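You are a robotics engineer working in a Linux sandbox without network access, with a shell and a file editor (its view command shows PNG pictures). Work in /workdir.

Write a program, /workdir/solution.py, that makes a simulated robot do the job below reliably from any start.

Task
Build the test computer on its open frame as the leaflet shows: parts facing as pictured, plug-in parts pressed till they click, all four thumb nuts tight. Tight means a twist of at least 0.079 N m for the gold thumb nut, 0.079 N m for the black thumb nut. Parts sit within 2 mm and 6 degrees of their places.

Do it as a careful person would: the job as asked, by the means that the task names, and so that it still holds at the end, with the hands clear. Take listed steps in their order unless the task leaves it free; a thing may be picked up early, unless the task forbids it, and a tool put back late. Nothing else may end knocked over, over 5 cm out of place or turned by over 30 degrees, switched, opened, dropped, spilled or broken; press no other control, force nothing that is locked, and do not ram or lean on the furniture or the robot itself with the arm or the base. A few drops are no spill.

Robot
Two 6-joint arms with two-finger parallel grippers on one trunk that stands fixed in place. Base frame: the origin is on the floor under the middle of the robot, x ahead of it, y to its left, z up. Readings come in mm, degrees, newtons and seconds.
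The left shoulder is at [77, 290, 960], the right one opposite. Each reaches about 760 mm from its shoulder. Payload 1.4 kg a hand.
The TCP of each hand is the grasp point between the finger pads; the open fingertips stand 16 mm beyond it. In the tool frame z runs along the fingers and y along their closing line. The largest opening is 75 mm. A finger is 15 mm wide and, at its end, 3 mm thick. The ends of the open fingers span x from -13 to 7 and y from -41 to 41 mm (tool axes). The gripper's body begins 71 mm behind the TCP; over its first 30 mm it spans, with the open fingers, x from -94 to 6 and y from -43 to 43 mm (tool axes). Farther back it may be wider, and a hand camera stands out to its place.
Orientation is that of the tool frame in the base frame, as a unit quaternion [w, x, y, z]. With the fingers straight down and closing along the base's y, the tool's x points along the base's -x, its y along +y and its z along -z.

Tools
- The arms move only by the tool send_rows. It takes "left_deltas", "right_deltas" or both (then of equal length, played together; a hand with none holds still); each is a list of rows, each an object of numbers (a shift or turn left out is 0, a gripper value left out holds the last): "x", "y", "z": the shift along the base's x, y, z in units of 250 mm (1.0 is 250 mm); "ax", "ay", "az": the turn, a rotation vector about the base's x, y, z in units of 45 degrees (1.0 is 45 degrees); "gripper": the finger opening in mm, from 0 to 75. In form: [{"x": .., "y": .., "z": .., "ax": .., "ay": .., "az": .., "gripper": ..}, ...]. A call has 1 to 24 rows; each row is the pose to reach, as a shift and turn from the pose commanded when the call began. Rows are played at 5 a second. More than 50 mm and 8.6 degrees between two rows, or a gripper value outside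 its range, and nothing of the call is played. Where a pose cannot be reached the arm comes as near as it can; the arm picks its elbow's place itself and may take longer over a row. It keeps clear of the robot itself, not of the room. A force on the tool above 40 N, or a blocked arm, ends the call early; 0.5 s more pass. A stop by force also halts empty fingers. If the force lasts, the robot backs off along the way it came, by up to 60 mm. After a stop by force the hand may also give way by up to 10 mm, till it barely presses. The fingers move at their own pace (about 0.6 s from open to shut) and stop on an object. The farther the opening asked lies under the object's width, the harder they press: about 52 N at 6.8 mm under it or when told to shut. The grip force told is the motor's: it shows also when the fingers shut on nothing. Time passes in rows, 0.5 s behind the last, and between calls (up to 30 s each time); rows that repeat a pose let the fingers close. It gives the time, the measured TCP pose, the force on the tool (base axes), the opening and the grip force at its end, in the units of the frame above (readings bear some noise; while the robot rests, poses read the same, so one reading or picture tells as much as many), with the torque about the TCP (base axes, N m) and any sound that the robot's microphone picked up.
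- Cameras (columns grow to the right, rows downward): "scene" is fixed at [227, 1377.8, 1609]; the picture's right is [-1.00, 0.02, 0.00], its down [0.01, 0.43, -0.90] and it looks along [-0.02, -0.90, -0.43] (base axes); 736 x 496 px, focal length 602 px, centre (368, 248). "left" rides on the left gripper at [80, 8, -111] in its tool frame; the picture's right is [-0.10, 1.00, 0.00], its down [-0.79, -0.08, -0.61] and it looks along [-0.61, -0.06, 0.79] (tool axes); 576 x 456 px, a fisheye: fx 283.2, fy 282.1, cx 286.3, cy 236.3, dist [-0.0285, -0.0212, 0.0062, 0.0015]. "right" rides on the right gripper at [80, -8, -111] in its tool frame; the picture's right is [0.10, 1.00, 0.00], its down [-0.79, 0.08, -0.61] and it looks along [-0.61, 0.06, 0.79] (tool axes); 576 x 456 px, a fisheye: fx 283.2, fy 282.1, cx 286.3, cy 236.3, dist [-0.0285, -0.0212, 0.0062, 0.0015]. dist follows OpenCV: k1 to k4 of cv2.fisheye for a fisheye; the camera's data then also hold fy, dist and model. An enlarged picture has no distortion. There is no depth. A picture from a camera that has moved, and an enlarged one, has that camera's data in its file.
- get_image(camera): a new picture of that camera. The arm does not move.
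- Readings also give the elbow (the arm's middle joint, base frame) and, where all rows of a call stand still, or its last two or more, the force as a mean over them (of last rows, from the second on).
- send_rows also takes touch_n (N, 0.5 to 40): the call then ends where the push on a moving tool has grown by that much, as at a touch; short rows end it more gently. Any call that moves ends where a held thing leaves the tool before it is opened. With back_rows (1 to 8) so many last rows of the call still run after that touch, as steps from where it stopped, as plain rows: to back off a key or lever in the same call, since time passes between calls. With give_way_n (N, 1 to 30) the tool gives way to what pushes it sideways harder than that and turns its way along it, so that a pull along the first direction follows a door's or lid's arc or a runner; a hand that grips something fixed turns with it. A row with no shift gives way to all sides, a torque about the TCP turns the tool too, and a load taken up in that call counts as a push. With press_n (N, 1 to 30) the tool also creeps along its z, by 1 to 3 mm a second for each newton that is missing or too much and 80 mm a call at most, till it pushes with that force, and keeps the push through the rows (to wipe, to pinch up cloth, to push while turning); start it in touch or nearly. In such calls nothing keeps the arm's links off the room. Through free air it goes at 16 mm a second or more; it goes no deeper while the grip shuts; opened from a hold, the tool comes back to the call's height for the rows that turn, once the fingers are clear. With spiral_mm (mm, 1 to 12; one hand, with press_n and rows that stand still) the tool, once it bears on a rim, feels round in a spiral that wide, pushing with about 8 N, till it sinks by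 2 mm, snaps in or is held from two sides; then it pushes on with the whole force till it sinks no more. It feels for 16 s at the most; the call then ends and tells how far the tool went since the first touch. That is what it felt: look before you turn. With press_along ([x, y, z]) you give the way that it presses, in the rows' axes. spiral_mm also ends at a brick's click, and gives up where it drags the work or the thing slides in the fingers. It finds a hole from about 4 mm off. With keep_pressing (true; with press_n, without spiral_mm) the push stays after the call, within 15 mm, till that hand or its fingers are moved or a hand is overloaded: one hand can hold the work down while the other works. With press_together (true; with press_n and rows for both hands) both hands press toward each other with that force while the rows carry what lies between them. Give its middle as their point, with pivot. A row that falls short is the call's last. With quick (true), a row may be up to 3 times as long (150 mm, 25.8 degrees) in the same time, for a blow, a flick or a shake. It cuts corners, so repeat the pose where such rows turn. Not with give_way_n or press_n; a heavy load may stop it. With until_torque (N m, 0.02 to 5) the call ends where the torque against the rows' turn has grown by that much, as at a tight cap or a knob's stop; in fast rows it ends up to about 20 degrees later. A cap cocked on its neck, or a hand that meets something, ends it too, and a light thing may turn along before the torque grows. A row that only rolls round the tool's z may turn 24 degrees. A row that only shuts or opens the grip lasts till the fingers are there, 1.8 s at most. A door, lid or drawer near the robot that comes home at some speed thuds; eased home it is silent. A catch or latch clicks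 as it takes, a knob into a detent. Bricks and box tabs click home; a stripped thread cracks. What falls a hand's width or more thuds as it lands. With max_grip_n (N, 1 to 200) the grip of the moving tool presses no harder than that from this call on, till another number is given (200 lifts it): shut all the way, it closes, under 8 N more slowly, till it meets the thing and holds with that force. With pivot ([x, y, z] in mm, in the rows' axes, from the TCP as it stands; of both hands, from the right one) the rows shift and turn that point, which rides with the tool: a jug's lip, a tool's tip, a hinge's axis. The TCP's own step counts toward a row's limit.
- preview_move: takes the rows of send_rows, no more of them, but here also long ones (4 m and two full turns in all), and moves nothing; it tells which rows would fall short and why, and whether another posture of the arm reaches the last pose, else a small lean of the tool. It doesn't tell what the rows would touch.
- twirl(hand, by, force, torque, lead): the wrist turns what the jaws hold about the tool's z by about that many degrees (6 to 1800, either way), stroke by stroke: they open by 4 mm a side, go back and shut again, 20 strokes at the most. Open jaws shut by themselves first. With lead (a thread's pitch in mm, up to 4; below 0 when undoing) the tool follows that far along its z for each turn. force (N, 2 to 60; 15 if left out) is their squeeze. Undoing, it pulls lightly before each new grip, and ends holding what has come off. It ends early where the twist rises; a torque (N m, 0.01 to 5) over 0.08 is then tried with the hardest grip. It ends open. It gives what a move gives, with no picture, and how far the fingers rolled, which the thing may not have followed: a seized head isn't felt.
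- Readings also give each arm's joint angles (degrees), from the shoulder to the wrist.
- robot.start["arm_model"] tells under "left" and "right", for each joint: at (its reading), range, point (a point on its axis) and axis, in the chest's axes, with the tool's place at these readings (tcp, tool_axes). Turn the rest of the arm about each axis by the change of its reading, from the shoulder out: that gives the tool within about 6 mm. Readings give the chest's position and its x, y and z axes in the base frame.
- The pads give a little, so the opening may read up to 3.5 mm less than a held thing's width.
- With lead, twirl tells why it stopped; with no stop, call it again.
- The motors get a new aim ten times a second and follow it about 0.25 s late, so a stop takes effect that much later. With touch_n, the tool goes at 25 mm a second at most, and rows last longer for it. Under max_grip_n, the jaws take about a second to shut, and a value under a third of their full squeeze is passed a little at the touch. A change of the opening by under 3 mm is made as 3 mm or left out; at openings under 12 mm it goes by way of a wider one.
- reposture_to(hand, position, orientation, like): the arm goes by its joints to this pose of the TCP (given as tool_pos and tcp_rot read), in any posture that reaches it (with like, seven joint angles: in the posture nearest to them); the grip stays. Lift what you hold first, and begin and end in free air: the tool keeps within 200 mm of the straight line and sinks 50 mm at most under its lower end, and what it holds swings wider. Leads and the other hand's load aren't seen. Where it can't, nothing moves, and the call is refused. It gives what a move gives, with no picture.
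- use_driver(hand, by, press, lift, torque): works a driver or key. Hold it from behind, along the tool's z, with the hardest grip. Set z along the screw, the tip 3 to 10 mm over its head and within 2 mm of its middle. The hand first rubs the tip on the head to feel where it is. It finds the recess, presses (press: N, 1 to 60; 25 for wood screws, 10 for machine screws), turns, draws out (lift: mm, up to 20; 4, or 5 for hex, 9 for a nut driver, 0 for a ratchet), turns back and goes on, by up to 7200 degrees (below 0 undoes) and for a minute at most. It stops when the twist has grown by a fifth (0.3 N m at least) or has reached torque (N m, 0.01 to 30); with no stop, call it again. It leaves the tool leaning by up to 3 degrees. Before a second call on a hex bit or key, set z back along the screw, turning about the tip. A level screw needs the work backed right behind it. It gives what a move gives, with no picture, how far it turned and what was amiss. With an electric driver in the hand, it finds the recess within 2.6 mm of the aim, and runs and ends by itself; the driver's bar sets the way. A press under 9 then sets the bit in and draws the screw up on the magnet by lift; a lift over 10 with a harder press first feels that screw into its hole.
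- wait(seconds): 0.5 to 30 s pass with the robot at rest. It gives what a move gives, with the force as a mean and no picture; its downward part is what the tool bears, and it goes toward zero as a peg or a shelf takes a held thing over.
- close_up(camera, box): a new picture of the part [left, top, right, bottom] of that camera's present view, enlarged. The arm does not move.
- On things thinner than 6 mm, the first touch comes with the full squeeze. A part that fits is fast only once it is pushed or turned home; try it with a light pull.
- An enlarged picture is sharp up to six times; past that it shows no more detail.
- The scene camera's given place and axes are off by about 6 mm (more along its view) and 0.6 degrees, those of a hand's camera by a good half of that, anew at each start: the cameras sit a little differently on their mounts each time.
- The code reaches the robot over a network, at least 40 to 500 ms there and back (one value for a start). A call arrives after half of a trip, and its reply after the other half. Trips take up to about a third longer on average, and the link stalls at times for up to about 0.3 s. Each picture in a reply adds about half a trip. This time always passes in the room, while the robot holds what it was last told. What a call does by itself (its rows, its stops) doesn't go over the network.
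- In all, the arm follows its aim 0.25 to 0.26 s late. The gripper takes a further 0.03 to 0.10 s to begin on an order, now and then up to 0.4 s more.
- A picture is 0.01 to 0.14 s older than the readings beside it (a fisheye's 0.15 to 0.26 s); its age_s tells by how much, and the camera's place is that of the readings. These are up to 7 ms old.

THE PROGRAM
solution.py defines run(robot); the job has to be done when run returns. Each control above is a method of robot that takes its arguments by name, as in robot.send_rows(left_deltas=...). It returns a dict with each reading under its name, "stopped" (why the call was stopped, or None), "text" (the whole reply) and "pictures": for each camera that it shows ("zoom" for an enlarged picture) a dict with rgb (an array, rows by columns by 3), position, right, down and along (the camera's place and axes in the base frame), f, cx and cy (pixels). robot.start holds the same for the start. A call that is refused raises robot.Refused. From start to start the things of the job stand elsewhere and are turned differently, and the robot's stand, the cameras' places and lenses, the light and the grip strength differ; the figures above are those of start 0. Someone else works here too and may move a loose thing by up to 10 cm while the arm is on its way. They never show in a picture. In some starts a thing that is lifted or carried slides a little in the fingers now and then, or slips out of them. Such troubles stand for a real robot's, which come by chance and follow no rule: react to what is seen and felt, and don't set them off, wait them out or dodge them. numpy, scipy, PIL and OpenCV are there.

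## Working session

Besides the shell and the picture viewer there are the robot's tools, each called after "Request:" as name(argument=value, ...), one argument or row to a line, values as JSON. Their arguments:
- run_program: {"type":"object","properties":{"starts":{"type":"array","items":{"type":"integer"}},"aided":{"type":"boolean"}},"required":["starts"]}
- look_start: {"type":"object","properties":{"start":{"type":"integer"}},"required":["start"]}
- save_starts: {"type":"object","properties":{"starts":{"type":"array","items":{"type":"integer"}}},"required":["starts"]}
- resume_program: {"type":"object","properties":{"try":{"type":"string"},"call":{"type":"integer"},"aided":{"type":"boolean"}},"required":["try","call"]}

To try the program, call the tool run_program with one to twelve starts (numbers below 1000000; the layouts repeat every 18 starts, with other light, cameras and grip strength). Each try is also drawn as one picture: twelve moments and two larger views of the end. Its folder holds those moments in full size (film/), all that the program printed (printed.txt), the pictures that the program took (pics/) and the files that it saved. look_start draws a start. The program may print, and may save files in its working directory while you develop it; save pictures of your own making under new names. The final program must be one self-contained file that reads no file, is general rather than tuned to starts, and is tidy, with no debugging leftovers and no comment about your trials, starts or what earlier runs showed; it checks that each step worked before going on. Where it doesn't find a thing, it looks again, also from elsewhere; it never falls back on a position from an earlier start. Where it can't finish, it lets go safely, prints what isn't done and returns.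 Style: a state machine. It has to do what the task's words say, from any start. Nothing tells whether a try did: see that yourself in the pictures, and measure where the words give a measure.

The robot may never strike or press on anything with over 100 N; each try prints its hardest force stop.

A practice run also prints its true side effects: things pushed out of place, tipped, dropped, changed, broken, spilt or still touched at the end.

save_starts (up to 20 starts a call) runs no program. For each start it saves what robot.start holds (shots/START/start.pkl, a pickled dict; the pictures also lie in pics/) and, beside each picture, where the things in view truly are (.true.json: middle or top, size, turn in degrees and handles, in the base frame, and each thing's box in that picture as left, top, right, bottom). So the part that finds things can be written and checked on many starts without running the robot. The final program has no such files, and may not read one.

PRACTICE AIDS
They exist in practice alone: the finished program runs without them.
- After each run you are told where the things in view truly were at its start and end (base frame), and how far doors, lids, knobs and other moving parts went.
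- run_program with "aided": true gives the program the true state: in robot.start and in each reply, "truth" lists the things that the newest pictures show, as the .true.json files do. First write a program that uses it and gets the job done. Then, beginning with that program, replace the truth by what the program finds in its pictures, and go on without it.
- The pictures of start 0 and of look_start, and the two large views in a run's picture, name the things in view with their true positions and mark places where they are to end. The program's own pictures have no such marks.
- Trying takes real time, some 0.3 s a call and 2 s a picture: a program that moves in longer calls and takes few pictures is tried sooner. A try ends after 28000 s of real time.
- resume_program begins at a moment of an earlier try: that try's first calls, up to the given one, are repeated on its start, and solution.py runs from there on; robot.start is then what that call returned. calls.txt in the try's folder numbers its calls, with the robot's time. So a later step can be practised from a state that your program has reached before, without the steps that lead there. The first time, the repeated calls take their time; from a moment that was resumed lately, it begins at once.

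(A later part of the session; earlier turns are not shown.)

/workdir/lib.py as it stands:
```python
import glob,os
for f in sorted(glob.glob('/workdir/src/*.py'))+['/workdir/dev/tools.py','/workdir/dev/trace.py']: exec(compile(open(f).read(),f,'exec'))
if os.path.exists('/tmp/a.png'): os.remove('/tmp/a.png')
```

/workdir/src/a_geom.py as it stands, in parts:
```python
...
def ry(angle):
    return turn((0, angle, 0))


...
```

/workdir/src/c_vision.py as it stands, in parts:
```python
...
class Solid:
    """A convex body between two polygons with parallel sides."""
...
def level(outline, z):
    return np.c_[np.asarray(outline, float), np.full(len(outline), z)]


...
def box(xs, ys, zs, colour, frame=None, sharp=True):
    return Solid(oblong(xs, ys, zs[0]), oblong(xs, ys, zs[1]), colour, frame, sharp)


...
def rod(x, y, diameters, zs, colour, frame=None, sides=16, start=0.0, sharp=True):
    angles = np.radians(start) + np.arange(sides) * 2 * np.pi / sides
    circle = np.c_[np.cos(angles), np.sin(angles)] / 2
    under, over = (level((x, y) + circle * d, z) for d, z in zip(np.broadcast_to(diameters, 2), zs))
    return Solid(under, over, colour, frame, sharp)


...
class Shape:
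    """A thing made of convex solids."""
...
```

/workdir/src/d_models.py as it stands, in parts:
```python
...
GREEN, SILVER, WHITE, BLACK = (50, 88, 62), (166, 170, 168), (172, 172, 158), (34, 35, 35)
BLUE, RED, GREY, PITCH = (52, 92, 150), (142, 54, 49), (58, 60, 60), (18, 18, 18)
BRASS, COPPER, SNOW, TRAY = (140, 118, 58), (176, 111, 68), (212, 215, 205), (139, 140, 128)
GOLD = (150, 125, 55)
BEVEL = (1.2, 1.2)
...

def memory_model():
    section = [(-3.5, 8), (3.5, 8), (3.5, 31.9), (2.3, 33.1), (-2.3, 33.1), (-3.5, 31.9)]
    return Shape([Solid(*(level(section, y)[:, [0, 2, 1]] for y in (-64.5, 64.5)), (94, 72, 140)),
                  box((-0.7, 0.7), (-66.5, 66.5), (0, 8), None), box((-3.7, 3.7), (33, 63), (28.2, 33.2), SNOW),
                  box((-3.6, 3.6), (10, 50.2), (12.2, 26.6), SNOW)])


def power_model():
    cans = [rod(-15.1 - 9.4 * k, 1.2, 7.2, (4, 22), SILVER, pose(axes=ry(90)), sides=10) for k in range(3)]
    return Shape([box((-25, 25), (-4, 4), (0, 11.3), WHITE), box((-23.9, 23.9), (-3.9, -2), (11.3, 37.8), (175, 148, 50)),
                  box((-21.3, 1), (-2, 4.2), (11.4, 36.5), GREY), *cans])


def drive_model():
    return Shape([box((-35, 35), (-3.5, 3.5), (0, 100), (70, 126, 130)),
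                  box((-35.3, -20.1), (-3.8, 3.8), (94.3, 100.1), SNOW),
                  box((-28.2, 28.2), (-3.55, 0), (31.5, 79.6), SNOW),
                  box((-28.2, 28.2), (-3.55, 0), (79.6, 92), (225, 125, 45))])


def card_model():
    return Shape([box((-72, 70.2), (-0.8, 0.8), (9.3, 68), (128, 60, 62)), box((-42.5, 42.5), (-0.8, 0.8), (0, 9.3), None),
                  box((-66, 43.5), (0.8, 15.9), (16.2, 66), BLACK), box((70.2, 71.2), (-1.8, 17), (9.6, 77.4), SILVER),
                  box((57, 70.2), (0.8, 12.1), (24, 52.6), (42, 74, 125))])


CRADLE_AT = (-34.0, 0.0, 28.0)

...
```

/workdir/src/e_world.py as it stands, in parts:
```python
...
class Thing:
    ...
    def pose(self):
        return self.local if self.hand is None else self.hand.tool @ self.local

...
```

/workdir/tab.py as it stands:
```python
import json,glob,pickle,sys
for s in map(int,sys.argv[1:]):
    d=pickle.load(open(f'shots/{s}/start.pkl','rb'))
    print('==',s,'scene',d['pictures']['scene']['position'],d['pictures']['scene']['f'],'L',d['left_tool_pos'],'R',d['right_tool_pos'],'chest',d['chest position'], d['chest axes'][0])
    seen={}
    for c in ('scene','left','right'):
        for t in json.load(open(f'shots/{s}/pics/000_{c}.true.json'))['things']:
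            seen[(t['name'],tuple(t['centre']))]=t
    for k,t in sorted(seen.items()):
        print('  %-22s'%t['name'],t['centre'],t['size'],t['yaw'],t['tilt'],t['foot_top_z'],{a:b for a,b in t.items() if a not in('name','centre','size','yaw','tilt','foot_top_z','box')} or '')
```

```bash
cd /workdir && cat dev/harness.py dev/trace.py p.sh dev/ed.py; cat src/b_kin.py | head -70
```

```text
import io, sys, types
class Proxy:
    def __init__(s,robot,n=0): s.t=0; s.text=robot.start.get('text',''); s._r=robot; s.n=n; s.start=robot.start; s.Refused=robot.Refused
    def __getattr__(s,name):
        if name.startswith('_'): raise AttributeError(name)
        f=getattr(s._r,name)
        def g(**k):
            s.n+=1; r=f(**k); s.t=r.get('t',s.t); s.text=r.get('text','')
            h=[l for l in r.get('text','').splitlines() if l.startswith('heard')]
            if h or r.get('stopped') or 'out of reach' in r.get('text',''): print('   #%d %s %s %s'%(s.n,name,h,r.get('stopped')),[l for l in r['text'].splitlines() if 'reach' in l or 'body' in l])
            return r
        return g
G=globals()
class Pk(pickle.Pickler):
    def persistent_id(s,o):
        if isinstance(o,Proxy): return 'robot'
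        if isinstance(o,type) and G.get(o.__name__) is o and o.__module__==G['__name__']: return 'class:'+o.__name__
        if 'Kind' in G and isinstance(o,Kind) and getattr(o,'key',None): return 'kind:'+o.key
        if isinstance(o,np.ndarray) and o.size>200000: return 'none'
        if isinstance(o,Relief): return 'none'
class Up(pickle.Unpickler):
    def persistent_load(s,p):
        if p=='robot': return s.robot
        if p=='none': return None
        if p.startswith('kind:'): return s.kinds[p[5:]]
        return G[p[6:]]
def save(robot,obj,tag=''):
    for n,k in obj.scene.kinds.items(): k.key=n
    with open('ck%04d.pkl'%robot.n,'wb') as f: Pk(f).dump((obj,TR['n']))
    open('ck%04d.txt'%robot.n,'w').write(robot.text)
    print('== checkpoint',robot.n,tag)
def restore(robot,run,call):
    robot=Proxy(robot,call)
    u=Up(open(glob.glob('/workdir/runs/%s*/ck%04d.pkl'%(run,call))[0],'rb')); u.robot=robot; u.kinds=catalogue()
    obj,TR['n']=u.load()
    sk=getattr(obj,'skills',obj); sk.planner.__dict__.pop('bare',None)
    for o,d in [(obj,dict(failed=None,start_afresh=False,hand=None))]+[(t,dict(last=None)) for t in obj.scene.things]+EXTRA(obj):
        for k,v in d.items(): o.__dict__.setdefault(k,v)
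    for t in obj.scene.things:
        if t is not obj.scene.computer: t.shape=t.kind.shape
    return robot,obj
import glob
def where(scene):
    for t in scene.things: print('  %-14s'%t.name,None if t.local is None else ((t.middle-scene.bench.pose[:3,3]).round(1).tolist(),round(heading(t.pose)),round(lean(t.pose))),t.seen)
def rel(K,thing,local):
    d=inverse(K.scene.computer.pose@local)@thing.pose; return 'rel %s %s'%(d[:3,3].round(2),turn_of(d).round(1))
def snap(K,A,points,margin=20):
    v=K.scene.zoom(A,points,margin); TR['n']+=1; cv2.imwrite('m%03d.jpg'%TR['n'],np.clip(v.rgb,0,255).astype(np.uint8)[::-1,::-1,::-1]); print('snap',TR['n'])

def drive(robot,job,until=None,stop_on_trouble=True,skip=()):
    """runs the state machine with checkpoints"""
    t0=time.time()
    while job.state is not None:
        st=job.state
        while job.state=='choose' and job.steps and job.steps[0].name in skip: job.steps.pop(0)
        if st not in('choose',): save(robot,job,'%s %s t=%.0f real=%.0f'%(st,job.thing and job.thing.name,robot.t,time.time()-t0))
        if until and until(job): return
        if st=='recover' and stop_on_trouble: return
        job.advance()
    print('END calls',robot.n,'t',robot.t,'real %.0f'%(time.time()-t0))
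def fresh(job,keep=False):
    """new step definitions for a restored job"""
    new=seats(job.scene.computer); n=len(job.steps); 
    new=new[len(new)-n:]
    if n and job.goal is job.steps[0]:
        new[0].local=job.goal.local; new[0].clicked=job.goal.clicked; job.goal=new[0]
    job.steps=new

def EXTRA(job): return []
def which(robot,options):
    """the (run, call) among some that this resumed start is"""
    best=None
    for run,call in options:
        lines=open(glob.glob('/workdir/runs/%s*/calls.txt'%run)[0]).read().splitlines()
        t=[float(l.split()[1]) for l in lines if l.split()[0]==str(call)]
        f=glob.glob('/workdir/runs/%s*/ck%04d.txt'%(run,call))
        if 't' in robot.start and t: d=abs(robot.start['t']-t[0])
        elif f:
            import difflib; d=1-difflib.SequenceMatcher(None,open(f[0]).read(),robot.start.get('text','')).ratio()
        else: d=50
        if best is None or d<best[0]: best=d,run,call
    print('resuming',best); return best[1:]
import pickle, time, os
np.set_printoptions(linewidth=200,suppress=True,precision=2)
TR={'n':0,'save':True,'dir':'.','quiet':False}
def overlay(view,things,others=(),most=1500):
    im=np.ascontiguousarray(np.clip(view.rgb,0,255).astype(np.uint8))
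    for k,(sh,T) in enumerate(things):
        o=Outline(view,sh,T,others,most)
        for p,w in zip(view.project(apply(T,o.points)),o.weight):
            cv2.circle(im,(int(round(p[0]*8)),int(round(p[1]*8))),6,(255,0,255) if w==1 else (255,255,0) if w>.5 else (0,255,255),-1,cv2.LINE_AA,3)
    return im
def trace(what,*a):
    if what in('measure','identify'):
        name,m,good,view,scene=a; TR['n']+=1
        if not TR['quiet']: print('%03d %s %-13s %s q%.2f s%.2f c%.2f n%d su%.1f tw%s @%s'%(TR['n'],what[:4],name,'ok ' if good else 'BAD',m.quality,m.support,m.colours,m.count,m.surprise,m.twist.round(1),m.frame[:3,3].round(1)))
        if TR['save']:
            im=overlay(view,[(m.shape,m.frame)],m.others)[::-1,::-1].copy()
            cv2.putText(im,'%d %s %.2f'%(TR['n'],name,m.quality),(4,18),0,.6,(0,255,0) if good else (255,0,0),2)
            cv2.imwrite(os.path.join(TR['dir'],'m%03d.jpg'%TR['n']),im[...,::-1],[cv2.IMWRITE_JPEG_QUALITY,88])
    elif not TR['quiet']: print(what,*[np.round(x,2) if isinstance(x,(np.ndarray,float)) else x for x in a])
#!/bin/bash
# p.sh NNN [from-line] : printed log without good measurements
for d in runs/$1*; do echo "#### $d"; grep -v " meas .* ok \|^ \[" $d/printed.txt | tail -n +${2:-1} | cut -c1-${W:-140}; done
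def sub(path,a,b,n=1):
    path='/workdir/src/'+[f for f in __import__('os').listdir('/workdir/src') if f.startswith(path)][0] if len(path)==1 else path
    s=open(path).read(); assert s.count(a)>=1,(path,a); assert n==0 or s.count(a)==1,('many',path,a); open(path,'w').write(s.replace(a,b))
def swap(path,start,end,new):
    path='/workdir/src/'+[f for f in __import__('os').listdir('/workdir/src') if f.startswith(path)][0]
    s=open(path).read(); i=s.index(start); j=s.index(end,i+1) if end else len(s); open(path,'w').write(s[:i]+new+s[j:])

# ---------------------------------------------------------------- kinematics

JOINT_LOW = np.array([-100.0, -88.0, 2.0, -88.0, 12.0, -118.0])
JOINT_HIGH = np.array([100.0, 118.0, 165.0, 88.0, 168.0, 118.0])
UPPER_ARM = 264.0
FOREARM = np.array([245.0, 0.0, 60.0])
WRIST_LINK = 74.0
WRIST_TO_TCP = np.array([44.0, 0.0, 166.3])
FLANGE = np.array([[0.0, 0.0, 1.0], [0.0, 1.0, 0.0], [-1.0, 0.0, 0.0]])


class Chain:
    """Forward and inverse kinematics of one arm."""

    def __init__(self, side):
        self.mirror = 1.0 if side == "left" else -1.0
        self.base = np.array([60.0, 300.0 * self.mirror, 960.0])

    def links(self, q):
        """Points and axes of the six joints, and the tool's pose."""
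        m = self.mirror
        swing = rz(-m * q[0])
        shoulder = self.base + swing[:, 0] * 20.0
        elbow = shoulder + swing @ ry(q[1])[:, 2] * UPPER_ARM
        knuckle = elbow + swing @ ry(q[1] + q[2] - 90) @ FOREARM
        link = swing @ ry(q[1] + q[2] + q[3] - 90)
        wrist = knuckle + link[:, 0] * WRIST_LINK
        axes = link @ rz(m * (q[4] - 90)) @ rx(-m * q[5]) @ FLANGE
        points = np.array([self.base, shoulder, elbow, knuckle, wrist, wrist])
        side = swing[:, 1]
        hinges = np.array([-m * UP, side, side, side, m * link[:, 2], -m * axes[:, 2]])
        return points, hinges, pose(wrist + axes @ WRIST_TO_TCP, axes)

    def tool(self, q):
        return self.links(q)[2]

    def jacobian(self, q):
        """Shift (mm) and turn (degrees) of the tool for one degree at each joint."""
        points, hinges, tool = self.links(q)
        return np.vstack([np.radians(np.cross(hinges, tool[:3, 3] - points)).T, hinges.T])

    def joints(self, tools):
        """Joint angles for one or many tool poses, with the elbow up. Too far a pose gives an overstretched elbow."""
        m = self.mirror
        axes = tools[..., :3, :3]
        wrist = tools[..., :3, 3] - axes @ WRIST_TO_TCP - self.base
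        azimuth = np.arctan2(wrist[..., 1], wrist[..., 0])
        cos, sin = np.cos(azimuth)[..., None], np.sin(azimuth)[..., None]
        rows = axes @ FLANGE.T
        forward, side = cos * rows[..., 0, :] + sin * rows[..., 1, :], cos * rows[..., 1, :] - sin * rows[..., 0, :]
        pitch = np.arctan2(-rows[..., 2, 0], forward[..., 0])
        bend = np.arcsin(np.clip(side[..., 0], -1, 1))
        roll = np.arctan2(-side[..., 2], side[..., 1])
        ahead = np.hypot(wrist[..., 0], wrist[..., 1]) - 20.0 - WRIST_LINK * np.cos(pitch)
        above = wrist[..., 2] + WRIST_LINK * np.sin(pitch)
        reach, fore = np.hypot(ahead, above), math.hypot(FOREARM[0], FOREARM[2])
        inner = np.arccos(np.clip((UPPER_ARM ** 2 + reach ** 2 - fore ** 2) / (2 * UPPER_ARM * reach), -1, 1))
        crook = np.arccos(np.clip((reach ** 2 - UPPER_ARM ** 2 - fore ** 2) / (2 * UPPER_ARM * fore), -1, 1))
        second = np.arctan2(ahead, above) - inner
        third = crook + math.atan2(FOREARM[2], FOREARM[0]) - np.maximum(reach / (UPPER_ARM + fore) - 1, 0)
        fourth = wrap(pitch + np.pi / 2 - second - third, 2 * np.pi)
        return np.degrees(np.stack([-m * azimuth, second, third, fourth, np.pi / 2 + m * bend, -m * roll], -1))


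def leeway(q):
    """Degrees left before a joint ends or the elbow is stretched; negative where out of reach."""
    return np.minimum(np.minimum(q - JOINT_LOW, JOINT_HIGH - q).min(-1), (q[..., 2] - 19.0) / 2)
```

```bash
cd /workdir && cp -r src old/src_1135 && cat src/a_geom.py | head -143 && sed -n 1,140p src/c_vision.py
```

```text
import copy
import functools
import itertools
import math

import cv2
import numpy as np
from scipy.spatial import ConvexHull
from scipy.spatial.transform import Rotation

# ------------------------------------------------------------------ geometry
# Poses are 4x4 matrices, lengths are millimetres and angles are degrees.

UP = np.array([0.0, 0.0, 1.0])


def turn(vector):
    """Rotation matrix of a rotation vector."""
    return cv2.Rodrigues(np.radians(np.asarray(vector, float)))[0]


def turn_of(matrix):
    """Rotation vector of a rotation matrix or pose."""
    return Rotation.from_matrix(matrix[:3, :3]).as_rotvec(degrees=True)


def rx(angle):
    return turn((angle, 0, 0))


def ry(angle):
    return turn((0, angle, 0))


def rz(angle):
    return turn((0, 0, angle))


def pose(place=(0, 0, 0), axes=None):
    result = np.eye(4)
    result[:3, 3] = place
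    if axes is not None:
        result[:3, :3] = axes
    return result


def inverse(frame):
    return pose(-frame[:3, :3].T @ frame[:3, 3], frame[:3, :3].T)


def apply(frame, points):
    return np.asarray(points, float) @ frame[:3, :3].T + frame[:3, 3]


def shifted(frame, shift):
    """The pose moved along the outer axes."""
    return pose(frame[:3, 3] + shift, frame[:3, :3])


def raised(frame, height):
    return shifted(frame, UP * height)


def turned_about(frame, point, axes):
    """The pose turned about a point, both given in the outer axes."""
    return pose(point + axes @ (frame[:3, 3] - point), axes @ frame[:3, :3])


def placed(frames, points):
    """The same points under many poses."""
    return points @ np.swapaxes(frames[..., :3, :3], -1, -2) + frames[..., None, :3, 3]


def twisted(frame, middle, twists):
    """The pose after one or many twists: a shift and a turn about a middle, in the outer axes."""
    axes = Rotation.from_rotvec(twists[..., 3:], degrees=True).as_matrix()
    result = np.tile(np.eye(4), twists.shape[:-1] + (1, 1))
    result[..., :3, :3] = axes @ frame[:3, :3]
    result[..., :3, 3] = middle + twists[..., :3] + axes @ (frame[:3, 3] - middle)
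    return result


def lever(frame, point):
    """Turns a twist in a frame's own axes about its origin into one in the outer axes about a point."""
    axes = frame[:3, :3]
    result = np.kron(np.eye(2), axes)
    result[:3, 3:] = np.radians(np.cross(axes.T, point - frame[:3, 3])).T
    return result


def variances(spread, axes=None):
    """Covariance of a twist from its spread along the given axes."""
    basis = np.kron(np.eye(2), np.eye(3) if axes is None else axes)
    return basis @ np.diag(np.square(spread, dtype=float)) @ basis.T


def spaced(points, order, distance, count):
    """Indices of the first points in an order that keep a distance from each other."""
    chosen = []
    for index in order:
        if not chosen or np.linalg.norm(points[chosen] - points[index], axis=1).min() > distance:
            chosen.append(index)
            if len(chosen) == count:
                break
    return chosen


def blend(first, second, share):
    swing = turn_of(second[:3, :3] @ first[:3, :3].T)
    return pose(first[:3, 3] + share * (second[:3, 3] - first[:3, 3]), turn(share * swing) @ first[:3, :3])


def gap(first, second):
    """Distance and angle between two poses."""
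    return norm(first[:3, 3] - second[:3, 3]), norm(turn_of(first[:3, :3] @ second[:3, :3].T))


def heading(frame):
    return math.degrees(math.atan2(frame[1, 0], frame[0, 0]))


def lean(frame):
    """Angle between a pose's z axis and the vertical."""
    return math.degrees(math.acos(np.clip(frame[2, 2], -1, 1)))


def wrap(angle, period=360.0):
    return (angle + period / 2) % period - period / 2


def norm(vector):
    return float(np.linalg.norm(vector))


def unit(vectors):
    vectors = np.asarray(vectors, float)
    return vectors / (np.linalg.norm(vectors, axis=-1, keepdims=True) + 1e-12)


def hand_axes(yaw=0.0, pitch=0.0, roll=0.0):
    """Tool axes: fingers down, rolled sideways, pitched forward, then turned about the vertical."""
    return rz(yaw) @ ry(-pitch) @ rx(roll) @ np.diag([-1.0, 1.0, -1.0])


# -------------------------------------------------------------------- shapes

class Solid:
    """A convex body between two polygons with parallel sides."""

    def __init__(self, under, over, colour, frame=None, sharp=True):
        frame = np.eye(4) if frame is None else frame
        under, over = apply(frame, under), apply(frame, over)
        count = len(under)
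        index = np.arange(count)
        ahead = np.roll(index, -1)
        self.corners = np.vstack([under, over])
        around = under[ahead] - under + over[ahead] - over
        ends = [np.cross(ring[1] - ring[0], ring[2] - ring[1]) for ring in (under, over)]
        normals = unit(np.vstack([np.cross(around, over - under), *ends]))
        bases = np.vstack([under, under[0], over[0]])
        self.normals = normals * np.sign(((bases - self.corners.mean(0)) * normals).sum(1))[:, None]
        self.offsets = (self.normals * bases).sum(1)
        self.edges = np.concatenate([np.stack(pair, 1) for pair in
                                     ((under, under[ahead]), (over, over[ahead]), (under, over))])
        self.faces = np.vstack([np.c_[index, np.full(count, count)], np.c_[index, np.full(count, count + 1)],
                                np.c_[index, np.roll(index, 1)]])
        self.soft = np.r_[np.zeros(2 * count, bool), np.full(count, count > 8)]
        self.colour = np.full(3, np.nan) if colour is None else np.array(colour, float)
        self.sharp = sharp


def level(outline, z):
    return np.c_[np.asarray(outline, float), np.full(len(outline), z)]


def oblong(xs, ys, z):
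    return level([(xs[0], ys[0]), (xs[1], ys[0]), (xs[1], ys[1]), (xs[0], ys[1])], z)


def prism(outline, zs, colour, frame=None, sharp=True):
    return Solid(level(outline, zs[0]), level(outline, zs[1]), colour, frame, sharp)


def box(xs, ys, zs, colour, frame=None, sharp=True):
    return Solid(oblong(xs, ys, zs[0]), oblong(xs, ys, zs[1]), colour, frame, sharp)


def span(middle, width):
    return middle - width / 2, middle + width / 2


def rod(x, y, diameters, zs, colour, frame=None, sides=16, start=0.0, sharp=True):
    angles = np.radians(start) + np.arange(sides) * 2 * np.pi / sides
    circle = np.c_[np.cos(angles), np.sin(angles)] / 2
    under, over = (level((x, y) + circle * d, z) for d, z in zip(np.broadcast_to(diameters, 2), zs))
    return Solid(under, over, colour, frame, sharp)


def wall(xs, ys, zs, colour, inward, bevel=(0.0, 0.0)):
    """A wall whose top is bevelled on the side that inward (x, y) points to. bevel: width and depth."""
    limits = np.array([xs, ys], float)
    axis = int(inward[1] != 0)
    far = int(inward[axis] > 0)
    outer, inner = limits[axis, 1 - far], limits[axis, far]
    section = [(outer, zs[0]), (inner, zs[0]), (inner, zs[1] - bevel[1]),
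               (inner - inward[axis] * bevel[0], zs[1]), (outer, zs[1])]
    if not bevel[0]:
        return box(xs, ys, zs, colour)
    order = [0, 2, 1] if axis == 0 else [2, 0, 1]
    return Solid(*(level(section, end)[:, order] for end in limits[1 - axis]), colour)


def well(x, y, size, zs, thickness, colour, bevel=(0.0, 0.0)):
    """Four walls round a middle. size: their outer measures."""
    xs, ys = span(x, size[0]), span(y, size[1])
    wx, wy = np.broadcast_to(thickness, 2)
    return [wall((xs[0], xs[0] + wx), ys, zs, colour, (1, 0), bevel),
            wall((xs[1] - wx, xs[1]), ys, zs, colour, (-1, 0), bevel),
            wall(xs, (ys[0], ys[0] + wy), zs, colour, (0, 1), bevel),
            wall(xs, (ys[1] - wy, ys[1]), zs, colour, (0, -1), bevel)]


class Shape:
    """A thing made of convex solids."""

    def __init__(self, solids):
        self.solids = solids
        counts = np.array([len(s.offsets) for s in solids])
        self.first = np.r_[0, np.cumsum(counts)[:-1]]
        self.normals = np.vstack([s.normals for s in solids])
        self.offsets = np.concatenate([s.offsets for s in solids])
        self.colours = np.repeat([s.colour for s in solids], counts, axis=0)
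        drawn = [(s, k) for s, k in zip(solids, self.first) if s.sharp] or [(solids[0], 0)]
        self.edges = np.concatenate([s.edges for s, _ in drawn])
        self.faces = np.vstack([s.faces + k for s, k in drawn])
        self.soft = np.concatenate([s.soft for s, _ in drawn])
        self.corners = np.vstack([s.corners for s in solids])
        self.low, self.high = self.corners.min(0), self.corners.max(0)
        self.middle, self.radius = (self.low + self.high) / 2, norm(self.high - self.low) / 2
        self.centres = np.array([s.corners.mean(0) for s in solids])
        self.radii = np.array([np.linalg.norm(s.corners - s.corners.mean(0), axis=1).max() for s in solids])

    def cast(self, origin, rays):
        """Distance along each ray to the shape, and the face that it meets."""
        depth, face = np.full(len(rays), np.inf), np.zeros(len(rays), int)
        toward = self.centres - origin
        near = (toward ** 2).sum(1) - (rays @ toward.T) ** 2 <= self.radii ** 2
        for k in np.flatnonzero(near.any(0)):
            solid, chosen = self.solids[k], np.flatnonzero(near[:, k])
            slope = rays[chosen] @ solid.normals.T
            slope[slope == 0] = 1e-12
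            reach = (solid.offsets - solid.normals @ origin) / slope
            entering = np.where(slope < 0, reach, -np.inf)
            enter, leave = entering.max(1), np.where(slope > 0, reach, np.inf).min(1)
            hit = (enter < leave) & (enter > 0) & (enter < depth[chosen])
            depth[chosen[hit]] = enter[hit]
            face[chosen[hit]] = self.first[k] + entering[hit].argmax(1)
        return depth, face

    def distance(self, points):
        """Distance of points from the shape, a little short near corners and negative inside."""
        heights = points @ self.normals.T - self.offsets
        return np.maximum.reduceat(heights, self.first, axis=1).min(1)


def joined(things):
    """One shape out of several (shape, pose) pairs."""
    return Shape([Solid(*np.split(solid.corners, 2), solid.colour, frame, solid.sharp)
                  for shape, frame in things for solid in shape.solids])


def cast(things, origin, rays, favour=0.0):
    """Depth, colour, normal and index of what each ray meets among (shape, pose) pairs. The first wins close calls."""
    depth, which = np.full(len(rays), np.inf), np.full(len(rays), -1)
    colour, normal = np.full((len(rays), 3), np.nan), np.zeros((len(rays), 3))
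    for k, (shape, frame) in enumerate(things):
        toward = apply(frame, shape.middle) - origin
        chosen = np.flatnonzero(toward @ toward - (rays @ toward) ** 2 <= shape.radius ** 2)
        if len(chosen):
            reach, face = shape.cast(apply(inverse(frame), origin), rays[chosen] @ frame[:3, :3])
            hit = reach < depth[chosen] - favour * (which[chosen] == 0)
            chosen, face = chosen[hit], face[hit]
            depth[chosen], which[chosen] = reach[hit], k
```

```bash
cd /workdir && cat > /tmp/e.py <<'EOF'
exec(open('dev/ed.py').read())
P='/workdir/src/d_models.py'
s=open(P).read()
i=s.index('def memory_model'); j=s.index('CRADLE_AT =')
s=s[:i]+'''def memory_model():
    section = [(-3.4, 7), (3.4, 7), (3.4, 31.7), (2.3, 32.8), (-2.3, 32.8), (-3.4, 31.7)]
    return Shape([Solid(*(level(section, y)[:, [0, 2, 1]] for y in (-66.3, 66.3)), (94, 72, 140)),
                  box((-0.8, 0.8), (-66.5, 66.5), (0, 7), CONTACTS), box((-3.6, 3.6), (34.2, 64.5), (27.8, 32.9), SNOW),
                  box((-3.5, 3.5), (10.1, 51.4), (12.2, 26.6), SNOW)])


def power_model():
    cans = [rod(-18.1 - 8.2 * k, 1.9, 7.3, (4.6, 22.6), SILVER, pose(axes=ry(90)), sides=10) for k in range(3)]
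    return Shape([box((-25, 25), (-4, 4), (0, 11), WHITE), box((-24, 24), (-3.8, -2), (11, 38.4), (175, 148, 50)),
                  box((-22, 0), (-2, 4.1), (13.5, 36.5), GREY), *cans])


def drive_model():
    return Shape([box((-35, 35), (-3.5, 3.5), (0, 8), BLACK), box((-35, 35), (-3.5, 3.5), (8, 100), (70, 126, 130)),
                  box((-35.3, -20.1), (-3.8, 3.8), (94.3, 100.1), SNOW),
                  box((-28.2, 28.2), (-3.55, 0), (31.5, 79.6), SNOW),
                  box((-28.2, 28.2), (-3.55, 0), (79.6, 92), (225, 125, 45))])


def card_model():
    return Shape([box((-72, 70.2), (-0.8, 0.8), (9.3, 68), (128, 60, 62)), box((-42.5, 42.5), (-0.8, 0.8), (0, 9.3), CONTACTS),
                  box((-66, 43.5), (0.8, 15.9), (16.2, 66), BLACK), box((70.2, 71.2), (-1.8, 17), (9.6, 77.4), SILVER),
                  box((57, 70.2), (0.8, 12.1), (24, 52.6), (42, 74, 125))])


'''+s[j:]
s=s.replace("GOLD = (150, 125, 55)","GOLD, CONTACTS = (150, 125, 55), (148, 130, 66)")
open(P,'w').write(s)
EOF
python3 /tmp/e.py; sed -n 143,480p src/c_vision.py | head -5; grep -n "^class \|^def \|    def " src/c_vision.py; cat dev/z2.py | head -50
```

```text
# ------------------------------------------------------------------ pictures

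def sample(image, pixels):
4:class Solid:
7:    def __init__(self, under, over, colour, frame=None, sharp=True):
29:def level(outline, z):
33:def oblong(xs, ys, z):
37:def prism(outline, zs, colour, frame=None, sharp=True):
41:def box(xs, ys, zs, colour, frame=None, sharp=True):
45:def span(middle, width):
49:def rod(x, y, diameters, zs, colour, frame=None, sides=16, start=0.0, sharp=True):
56:def wall(xs, ys, zs, colour, inward, bevel=(0.0, 0.0)):
70:def well(x, y, size, zs, thickness, colour, bevel=(0.0, 0.0)):
80:class Shape:
83:    def __init__(self, solids):
100:    def cast(self, origin, rays):
117:    def distance(self, points):
123:def joined(things):
129:def cast(things, origin, rays, favour=0.0):
147:def sample(image, pixels):
156:def tones(rgb):
163:def likeness(seen, expected):
173:class View:
176:    def __init__(self, picture, eye=None, gain=(1.0, 1.0, 1.0)):
187:    def bent(self, angle):
192:    def project(self, points):
199:    def rays(self, pixels):
209:    def on_level(self, pixels, height):
213:    def shows(self, pixels, border=3.0):
219:    def grain(self, point):
224:    def blurred(self, sigma):
233:def shaded(colour, normal):
237:def points_along(ends, step):
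247:class Outline:
250:    def __init__(self, view, shape, frame, others=(), most=500):
285:    def in_picture(self):
294:    def slopes(self, middle):
301:    def strength(self, before, after):
308:    def profiles(self, offsets, sigma):
323:    def rate(self, frames, blur):
337:class Pattern:
340:    def __init__(self, view, shape, frame, others=(), across=18):
361:    def rate(self, frames):
372:def peaks(scores, offsets):
380:class Match:
383:    def __init__(self, views, shape, guess, covariance, others=(), most=400):
390:    def frame(self):
394:    def surprise(self):
397:    def outlines(self, most):
401:    def colouring(self):
407:    def solve(self):
423:    def search(self, outlines, slopes, doubt):
447:    def refine(self, reach):
exec(open('/workdir/lib.py').read())
import pickle
LOG=pickle.load(open('/workdir/runs/042_start11/views.pkl','rb'))
def mkview(e):
    v=View.__new__(View); v.__dict__.update(e[2]); v.rgb=e[1].astype(np.float32); v.blurs={}; return v
def fit(i,shape,sp=(8,8,8,3,3,3)):
    v=mkview(LOG[i]); m=Match([v],shape,LOG[i][3],variances(sp),[]).solve(); m=Match([v],shape,m.frame,variances((1,1,1,1,1,1)),[]).solve(); return v,m
def rect(v,T,shape,axis,level,lo,hi,k):
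    a=1-axis; us=np.arange(lo[0],hi[0],1/k); zs=np.arange(hi[1],lo[1],-1/k)
    P=np.zeros((len(zs),len(us),3)); P[...,a]=us[None]; P[...,2]=zs[:,None]; P[...,axis]=level
    im=np.clip(255*(np.clip(sample(v.rgb,v.project(apply(T,P))),0,255)/255)**.65,0,255).astype(np.uint8).copy()
    st=5 if k>6 else 10
    for u in range(-100,101,st):
        x=int(round((u-lo[0])*k))
        if 0<=x<im.shape[1]: im[::4,x]=(255,255,0); cv2.putText(im,str(u),(x+1,12),0,.35,(255,0,255),1)
    for z in range(0,120,st):
        y=int(round((hi[1]-z)*k))
        if 0<=y<im.shape[0]: im[y,::4]=(255,255,0); cv2.putText(im,str(z),(1,y-1),0,.35,(255,0,255),1)
    return im
def over(v,shape,T):
    im=np.ascontiguousarray(np.clip(255*(np.clip(v.rgb,0,255)/255)**.7,0,255).astype(np.uint8)); o=Outline(v,shape,T,[],1500)
    for p in v.project(apply(T,o.points)): cv2.circle(im,(int(round(p[0]*8)),int(round(p[1]*8))),5,(255,0,255),-1,cv2.LINE_AA,3)
    return im[::-1,::-1]
def fit_params(model,P,free,shots,reaches=(2,1.5,1,1,.7,.5,.5),psig=1.5):
    """shots: list of [view,T,others]"""
    P=dict(P); P0=dict(P); nP=len(free); N=nP+6*len(shots)
    for reach in reaches:
        sh=model(P); E=sh.edges; dE=np.array([(model(dict(P,**{k:P[k]+.01})).edges-E)/.01 for k in free]); lines=[]
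        for si,(v,T,oth) in enumerate(shots):
            o=Outline(v,sh,T,oth,1000); mid=apply(T,sh.middle)
            d=E[:,1]-E[:,0]; s=np.clip(((o.points[:,None]-E[:,0])*d).sum(-1)/(d*d).sum(1),0,1); dist=np.linalg.norm(o.points[:,None]-E[:,0]-s[...,None]*d,axis=-1); e=dist.argmin(1); s=s[np.arange(len(e)),e][:,None]
            wide=max(reach/o.grain,2.5); off=np.linspace(-wide-1,wide+1,int(min(4*wide,40))//2*2+5); sc=o.profiles(off,max(.8,min(wide/6,.5/o.grain)))
            sl=o.slopes(mid); R=np.zeros((len(e),N)); R[:,:nP]=np.einsum('pni,ni->np',dE[:,e,0]*(1-s)+dE[:,e,1]*s,sl[:,:3]@T[:3,:3]); R[:,nP+6*si:nP+6*si+6]=sl
            lines.append((R,*peaks(sc,off),o.weight,wide))
        sig=np.r_[[psig]*nP,np.tile([3,3,3,2,2,2],len(shots))]; prior=np.diag(1/sig**2); cur=np.r_[[P[k]-P0[k] for k in free],np.zeros(N-nP)]; step=np.zeros(N)
        for narrow in (.6,.6,.45,.45,.3,.3):
            H=prior.copy(); b=-prior@cur; su=[]
            for R,sc,pl,w,wide in lines:
                width=max(narrow*wide,.9); ch=sc*np.exp(-.5*((pl-(R@step)[:,None])/width)**2); m=ch.sum(1); tg=(ch*pl).sum(1)/(m+1e-12); tr=w*m/(m+.05); s=.2*tr/(.6*width)**2
                H+=(R.T*s)@R; b+=R.T@(s*tg); su.append(tr.sum()/w.sum())
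            step=np.linalg.solve(H,b)
        for k,x in zip(free,step): P[k]+=x
        for si,s in enumerate(shots): s[1]=twisted(s[1],apply(s[1],sh.middle),step[nP+6*si:nP+6*si+6])
    sd=np.sqrt(np.diag(np.linalg.inv(H)))
    print(' '.join('%s=%.1f(%.1f)'%(k,P[k],s) for k,s in zip(free,sd)),np.round(su,2)); return P
```

```bash
cd /workdir && grep -n "iden" runs/042_start11/printed.txt | cut -c1-150; python3 tab.py 11 4 | cut -c1-150
```

```text
6:006 iden frame         ok  q0.75 s0.74 c0.76 n698 su3.4 tw[  3.8 -25.4   0.4  -0.4   0.5 -27.2] @[490.6 -22.8 740.4]
7:007 iden heat sink     ok  q0.70 s0.68 c0.71 n479 su2.7 tw[ 1.4 -8.8 -2.1  0.1 -0.3  5.7] @[ 634.1 -127.9  737.9]
8:008 iden button        BAD q0.24 s0.10 c0.57 n397 su4.3 tw[-4.5  2.5 -0.2 -0.1  0.1 26.9] @[260.7 313.2 760.9]
9:009 iden black nut     ok  q0.61 s0.67 c0.56 n157 su1.5 tw[-1.6 -0.4  6.   0.2 -0.2 -0.3] @[326.7 389.5 746. ]
10:010 iden black nut     BAD q0.34 s0.23 c0.52 n214 su5.6 tw[-5.   1.5  4.1  0.1  0.2 38.2] @[261.  303.4 750.7]
11:011 iden black nut     BAD q0.37 s0.23 c0.59 n254 su5.1 tw[-4.1  7.4  5.  -0.   0.3  8.2] @[261.2 243.2 751.6]
14:014 iden button        BAD q0.29 s0.17 c0.50 n236 su4.2 tw[-3.5  0.1  1.7 -0.  -2.1  2.1] @[261.3 176.5 762.8]
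15:015 iden button        ok  q0.62 s0.70 c0.55 n279 su3.2 tw[ -0.6  -0.9  -1.5  -0.3   0.8 -28.3] @[ 283.6 -141.8  746.6]
16:016 iden gold nut      ok  q0.70 s0.74 c0.67 n232 su1.0 tw[-0.9  3.   3.8 -0.1  0.2 -3. ] @[301.3 -54.4 743.9]
17:017 iden gold nut      ok  q0.69 s0.72 c0.66 n183 su1.3 tw[-1.6  1.1  2.  -0.2  0.4  1.5] @[343.4 -47.4 742. ]
31:031 iden cooler        BAD q0.24 s0.15 c0.38 n438 su3.0 tw[-12.8  13.7   3.4  -9.3  -4.7 -16.3] @[ 605.8 -303.6  850.3]
32:032 iden black nut     BAD q0.30 s0.22 c0.40 n223 su2.1 tw[ 2.2  0.6 -0.  -0.  -0.1 12.7] @[ 431.1 -150.4  758.4]
== 11 scene [-189.2 1649.3 1808. ] 681.4 L [305.4, 381.1, 954.2] R [275.6, -281.7, 958.1] chest [-0.1, -0.0, 959.9] [1.0, 0.0, 0.0]
  bare mainboard         [515.0, 245.0, 776.0] [170.0, 170.0, 32.0] -90.0 0 [760.0, 792.0] 
  black thumb nut        [311.0, -330.0, 747.0] [14.0, 14.0, 15.0] -87.0 0 [740.0, 755.0] 
  black thumb nut        [340.0, 386.0, 747.0] [14.0, 14.0, 15.0] 62.0 0 [740.0, 755.0] 
  chipset heat sink      [648.0, -132.0, 749.0] [20.0, 20.0, 18.0] 26.0 0 [740.0, 758.0] 
  contact frame          [365.0, 210.0, 759.0] [102.0, 54.0, 7.0] -90.0 0 [756.0, 763.0] 
  cooler fan             [452.0, -230.0, 784.0] [80.0, 25.0, 80.0] -90.0 0 [744.0, 824.0] 
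  desktop processor      [365.0, 305.0, 758.0] [40.0, 40.0, 5.0] -90.0 0 [756.0, 761.0] 
  gold thumb nut         [314.0, -58.0, 747.0] [14.0, 14.0, 15.0] 26.0 0 [740.0, 755.0] 
  gold thumb nut         [357.0, -50.0, 747.0] [14.0, 14.0, 15.0] 14.0 0 [740.0, 755.0] 
  open test frame        [505.0, -27.0, 756.0] [238.0, 198.0, 33.0] -89.0 0 [740.0, 773.0] 
  plug-in power module   [370.0, -376.0, 763.0] [9.0, 50.0, 38.0] -90.0 0 [744.0, 782.0] 
  purple memory module   [349.0, -260.0, 760.0] [133.0, 7.0, 33.0] -90.0 3 [744.0, 777.0] 
  purple memory module   [390.0, -260.0, 760.0] [133.0, 7.0, 33.0] -90.0 3 [744.0, 777.0] 
  slim graphics card     [515.0, -380.0, 783.0] [19.0, 144.0, 78.0] -90.0 0 [744.0, 822.0] 
  start button module    [308.0, -140.0, 748.0] [16.0, 16.0, 21.0] 5.0 90 [740.0, 756.0] 
  tower cooler           [616.0, -308.0, 768.0] [87.0, 68.0, 106.0] -111.0 115 [715.0, 821.0] 
== 4 scene [-1046.2  1571.2  1651.6] 592.0 L [297.0, 405.7, 956.6] R [280.8, -179.8, 1021.2] chest [-0.1, 0.1, 960.1] [1.0, -0.0002, 0.0]
  bare mainboard         [515.0, 295.0, 776.0] [170.0, 170.0, 32.0] -90.0 0 [760.0, 792.0] 
  black thumb nut        [300.0, -47.0, 747.0] [14.0, 14.0, 15.0] -15.0 0 [740.0, 755.0] 
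  black thumb nut        [309.0, 239.0, 747.0] [14.0, 14.0, 15.0] 68.0 0 [740.0, 755.0] 
  chipset heat sink      [324.0, -89.0, 749.0] [20.0, 20.0, 18.0] 57.0 0 [740.0, 758.0] 
  contact frame          [371.0, 266.0, 759.0] [102.0, 54.0, 7.0] -92.0 0 [756.0, 763.0] 
  cooler fan             [335.0, -436.0, 752.0] [80.0, 25.0, 80.0] 166.0 90 [740.0, 765.0] 
  desktop processor      [365.0, 355.0, 758.0] [40.0, 40.0, 5.0] -90.0 0 [756.0, 761.0] 
  gold thumb nut         [316.0, 162.0, 747.0] [14.0, 14.0, 15.0] -166.0 0 [740.0, 755.0] 
  open test frame        [456.0, 22.0, 756.0] [238.0, 198.0, 33.0] -89.0 0 [740.0, 773.0] 
  plug-in power module   [370.0, -327.0, 763.0] [9.0, 50.0, 38.0] -90.0 0 [744.0, 782.0] 
  purple memory module   [349.0, -210.0, 760.0] [133.0, 7.0, 33.0] -90.0 3 [744.0, 777.0] 
  purple memory module   [390.0, -210.0, 760.0] [133.0, 7.0, 33.0] -90.0 3 [744.0, 777.0] 
  slim graphics card     [515.0, -330.0, 783.0] [19.0, 144.0, 78.0] -90.0 0 [744.0, 822.0] 
  start button module    [623.0, 2.0, 748.0] [16.0, 16.0, 21.0] 107.0 90 [740.0, 756.0] 
  test drive             [495.0, -273.0, 794.0] [7.0, 70.0, 100.0] -90.0 0 [744.0, 844.0] 
  tower cooler           [547.0, -393.0, 769.0] [87.0, 68.0, 106.0] 98.0 118 [712.0, 826.0] 
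```

```bash
cd /workdir && ls runs/042_start11/pics | grep png | grep -v zoom | head -30; cat dev/ck.py dev/fake.py; cat m.py
```

```text
000_left.png
000_right.png
000_scene.png
005_left.png
007_left.png
009_left.png
023_left.png
025_left.png
035_left.png
036_left.png
039_left.png
041_left.png
046_right.png
048_right.png
050_right.png
061_right.png
063_right.png
070_right.png
071_right.png
075_right.png
076_right.png
# offline checkpoint loading: exec(open('dev/ck.py').read()); job=ck('037',171)
import glob,sys,pickle
exec(''.join(open(f).read() for f in sorted(glob.glob('/workdir/src/*.py'))))
exec(open('/workdir/dev/trace.py').read()); exec(open('/workdir/dev/harness.py').read()); TR['dir']='/tmp'
class _R: start=None; Refused=type('Refused',(Exception,),{})
def ck(run,call): return restore(_R(),run,call)[1]
exec(open('/workdir/lib.py').read())
import shutil
class Fake:
    "replays a survey log; zooms are resampled from the fisheye picture"
    def __init__(s,n): s.start,s.L=load(n); s.e=None
    def get_image(s,camera): return {'pictures':{camera:s.e['pic']}}
    def close_up(s,camera,box):
        if s.e['zoom'] and box[2]-box[0]>150: return {'pictures':{'zoom':s.e['zoom'][0]}}
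        p=s.e['pic']; v=View(p); v.eye=np.eye(4)
        c=v.rays(np.array([box[:2],box[2:],(box[0],box[3]),(box[2],box[1])])); c=c[:,:2]/c[:,2:]
        lo,hi=c.min(0),c.max(0); N=200; f=N/(hi-lo).max(); cc=N/2-f*(lo+hi)/2
        g=np.stack(np.meshgrid(np.arange(N),np.arange(N)),-1); r=np.concatenate([(g+.5-cc)/f,np.ones((N,N,1))],-1)
        z={k:p[k] for k in('position','right','down','along')}; z.update(rgb=sample(p['rgb'],v.project(r*100)),f=f,cx=cc[0],cy=cc[1])
        return {'pictures':{'zoom':z}}
def survey(n):
    R=Fake(n); S=Scene(R)
    for e in R.L:
        R.e=e; A=S.arms[e['side']=='right']; A.calibration.wander(40)
        if e['tag']=='s0':
            if A is S.arms[0]: S.arms[1].posture.q=R.L[4]['q']
            S.calibrate(A)
        S.scan(A)
        if e['tag']=='s3': A.posture.q=R.L[0 if A is S.arms[0] else 4]['q']
    return S
if __name__=='__main__':
    shutil.rmtree('/tmp/m',True); os.mkdir('/tmp/m'); TR['dir']='/tmp/m'
    t=time.time(); S=survey(sys.argv[1]); print(time.time()-t)
    for t in S.things: print(t.name,None if t.local is None else (t.middle-S.bench.pose[:3,3]).round(1),t.seen)
#!/usr/bin/env python3
"""m.py cols width [r] files... -> /tmp/a.png"""
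import sys,os
from PIL import Image, ImageDraw
c,w=int(sys.argv[1]),int(sys.argv[2]); f=sys.argv[3:]; rot=f[0]=='r'
if rot: f=f[1:]
I=[Image.open(n).convert('RGB') for n in f]
I=[i.resize((w,round(i.height*w/i.width)),Image.LANCZOS) for i in I]
h=max(i.height for i in I); W=Image.new('RGB',(c*w,h*((len(I)+c-1)//c)))
for k,i in enumerate(I):
    if rot: i=i.rotate(180)
    ImageDraw.Draw(i).text((3,2),os.path.basename(f[k])[:-4],fill=(255,255,0))
    W.paste(i,((k%c)*w,(k//c)*h))
W.save(os.environ.get('O','/tmp/a.png'))
```

```bash
cd /workdir && ./m.py 2 576 r runs/042_start11/pics/0{50,63,71,76}_right.png
```

```text
(no output)
```

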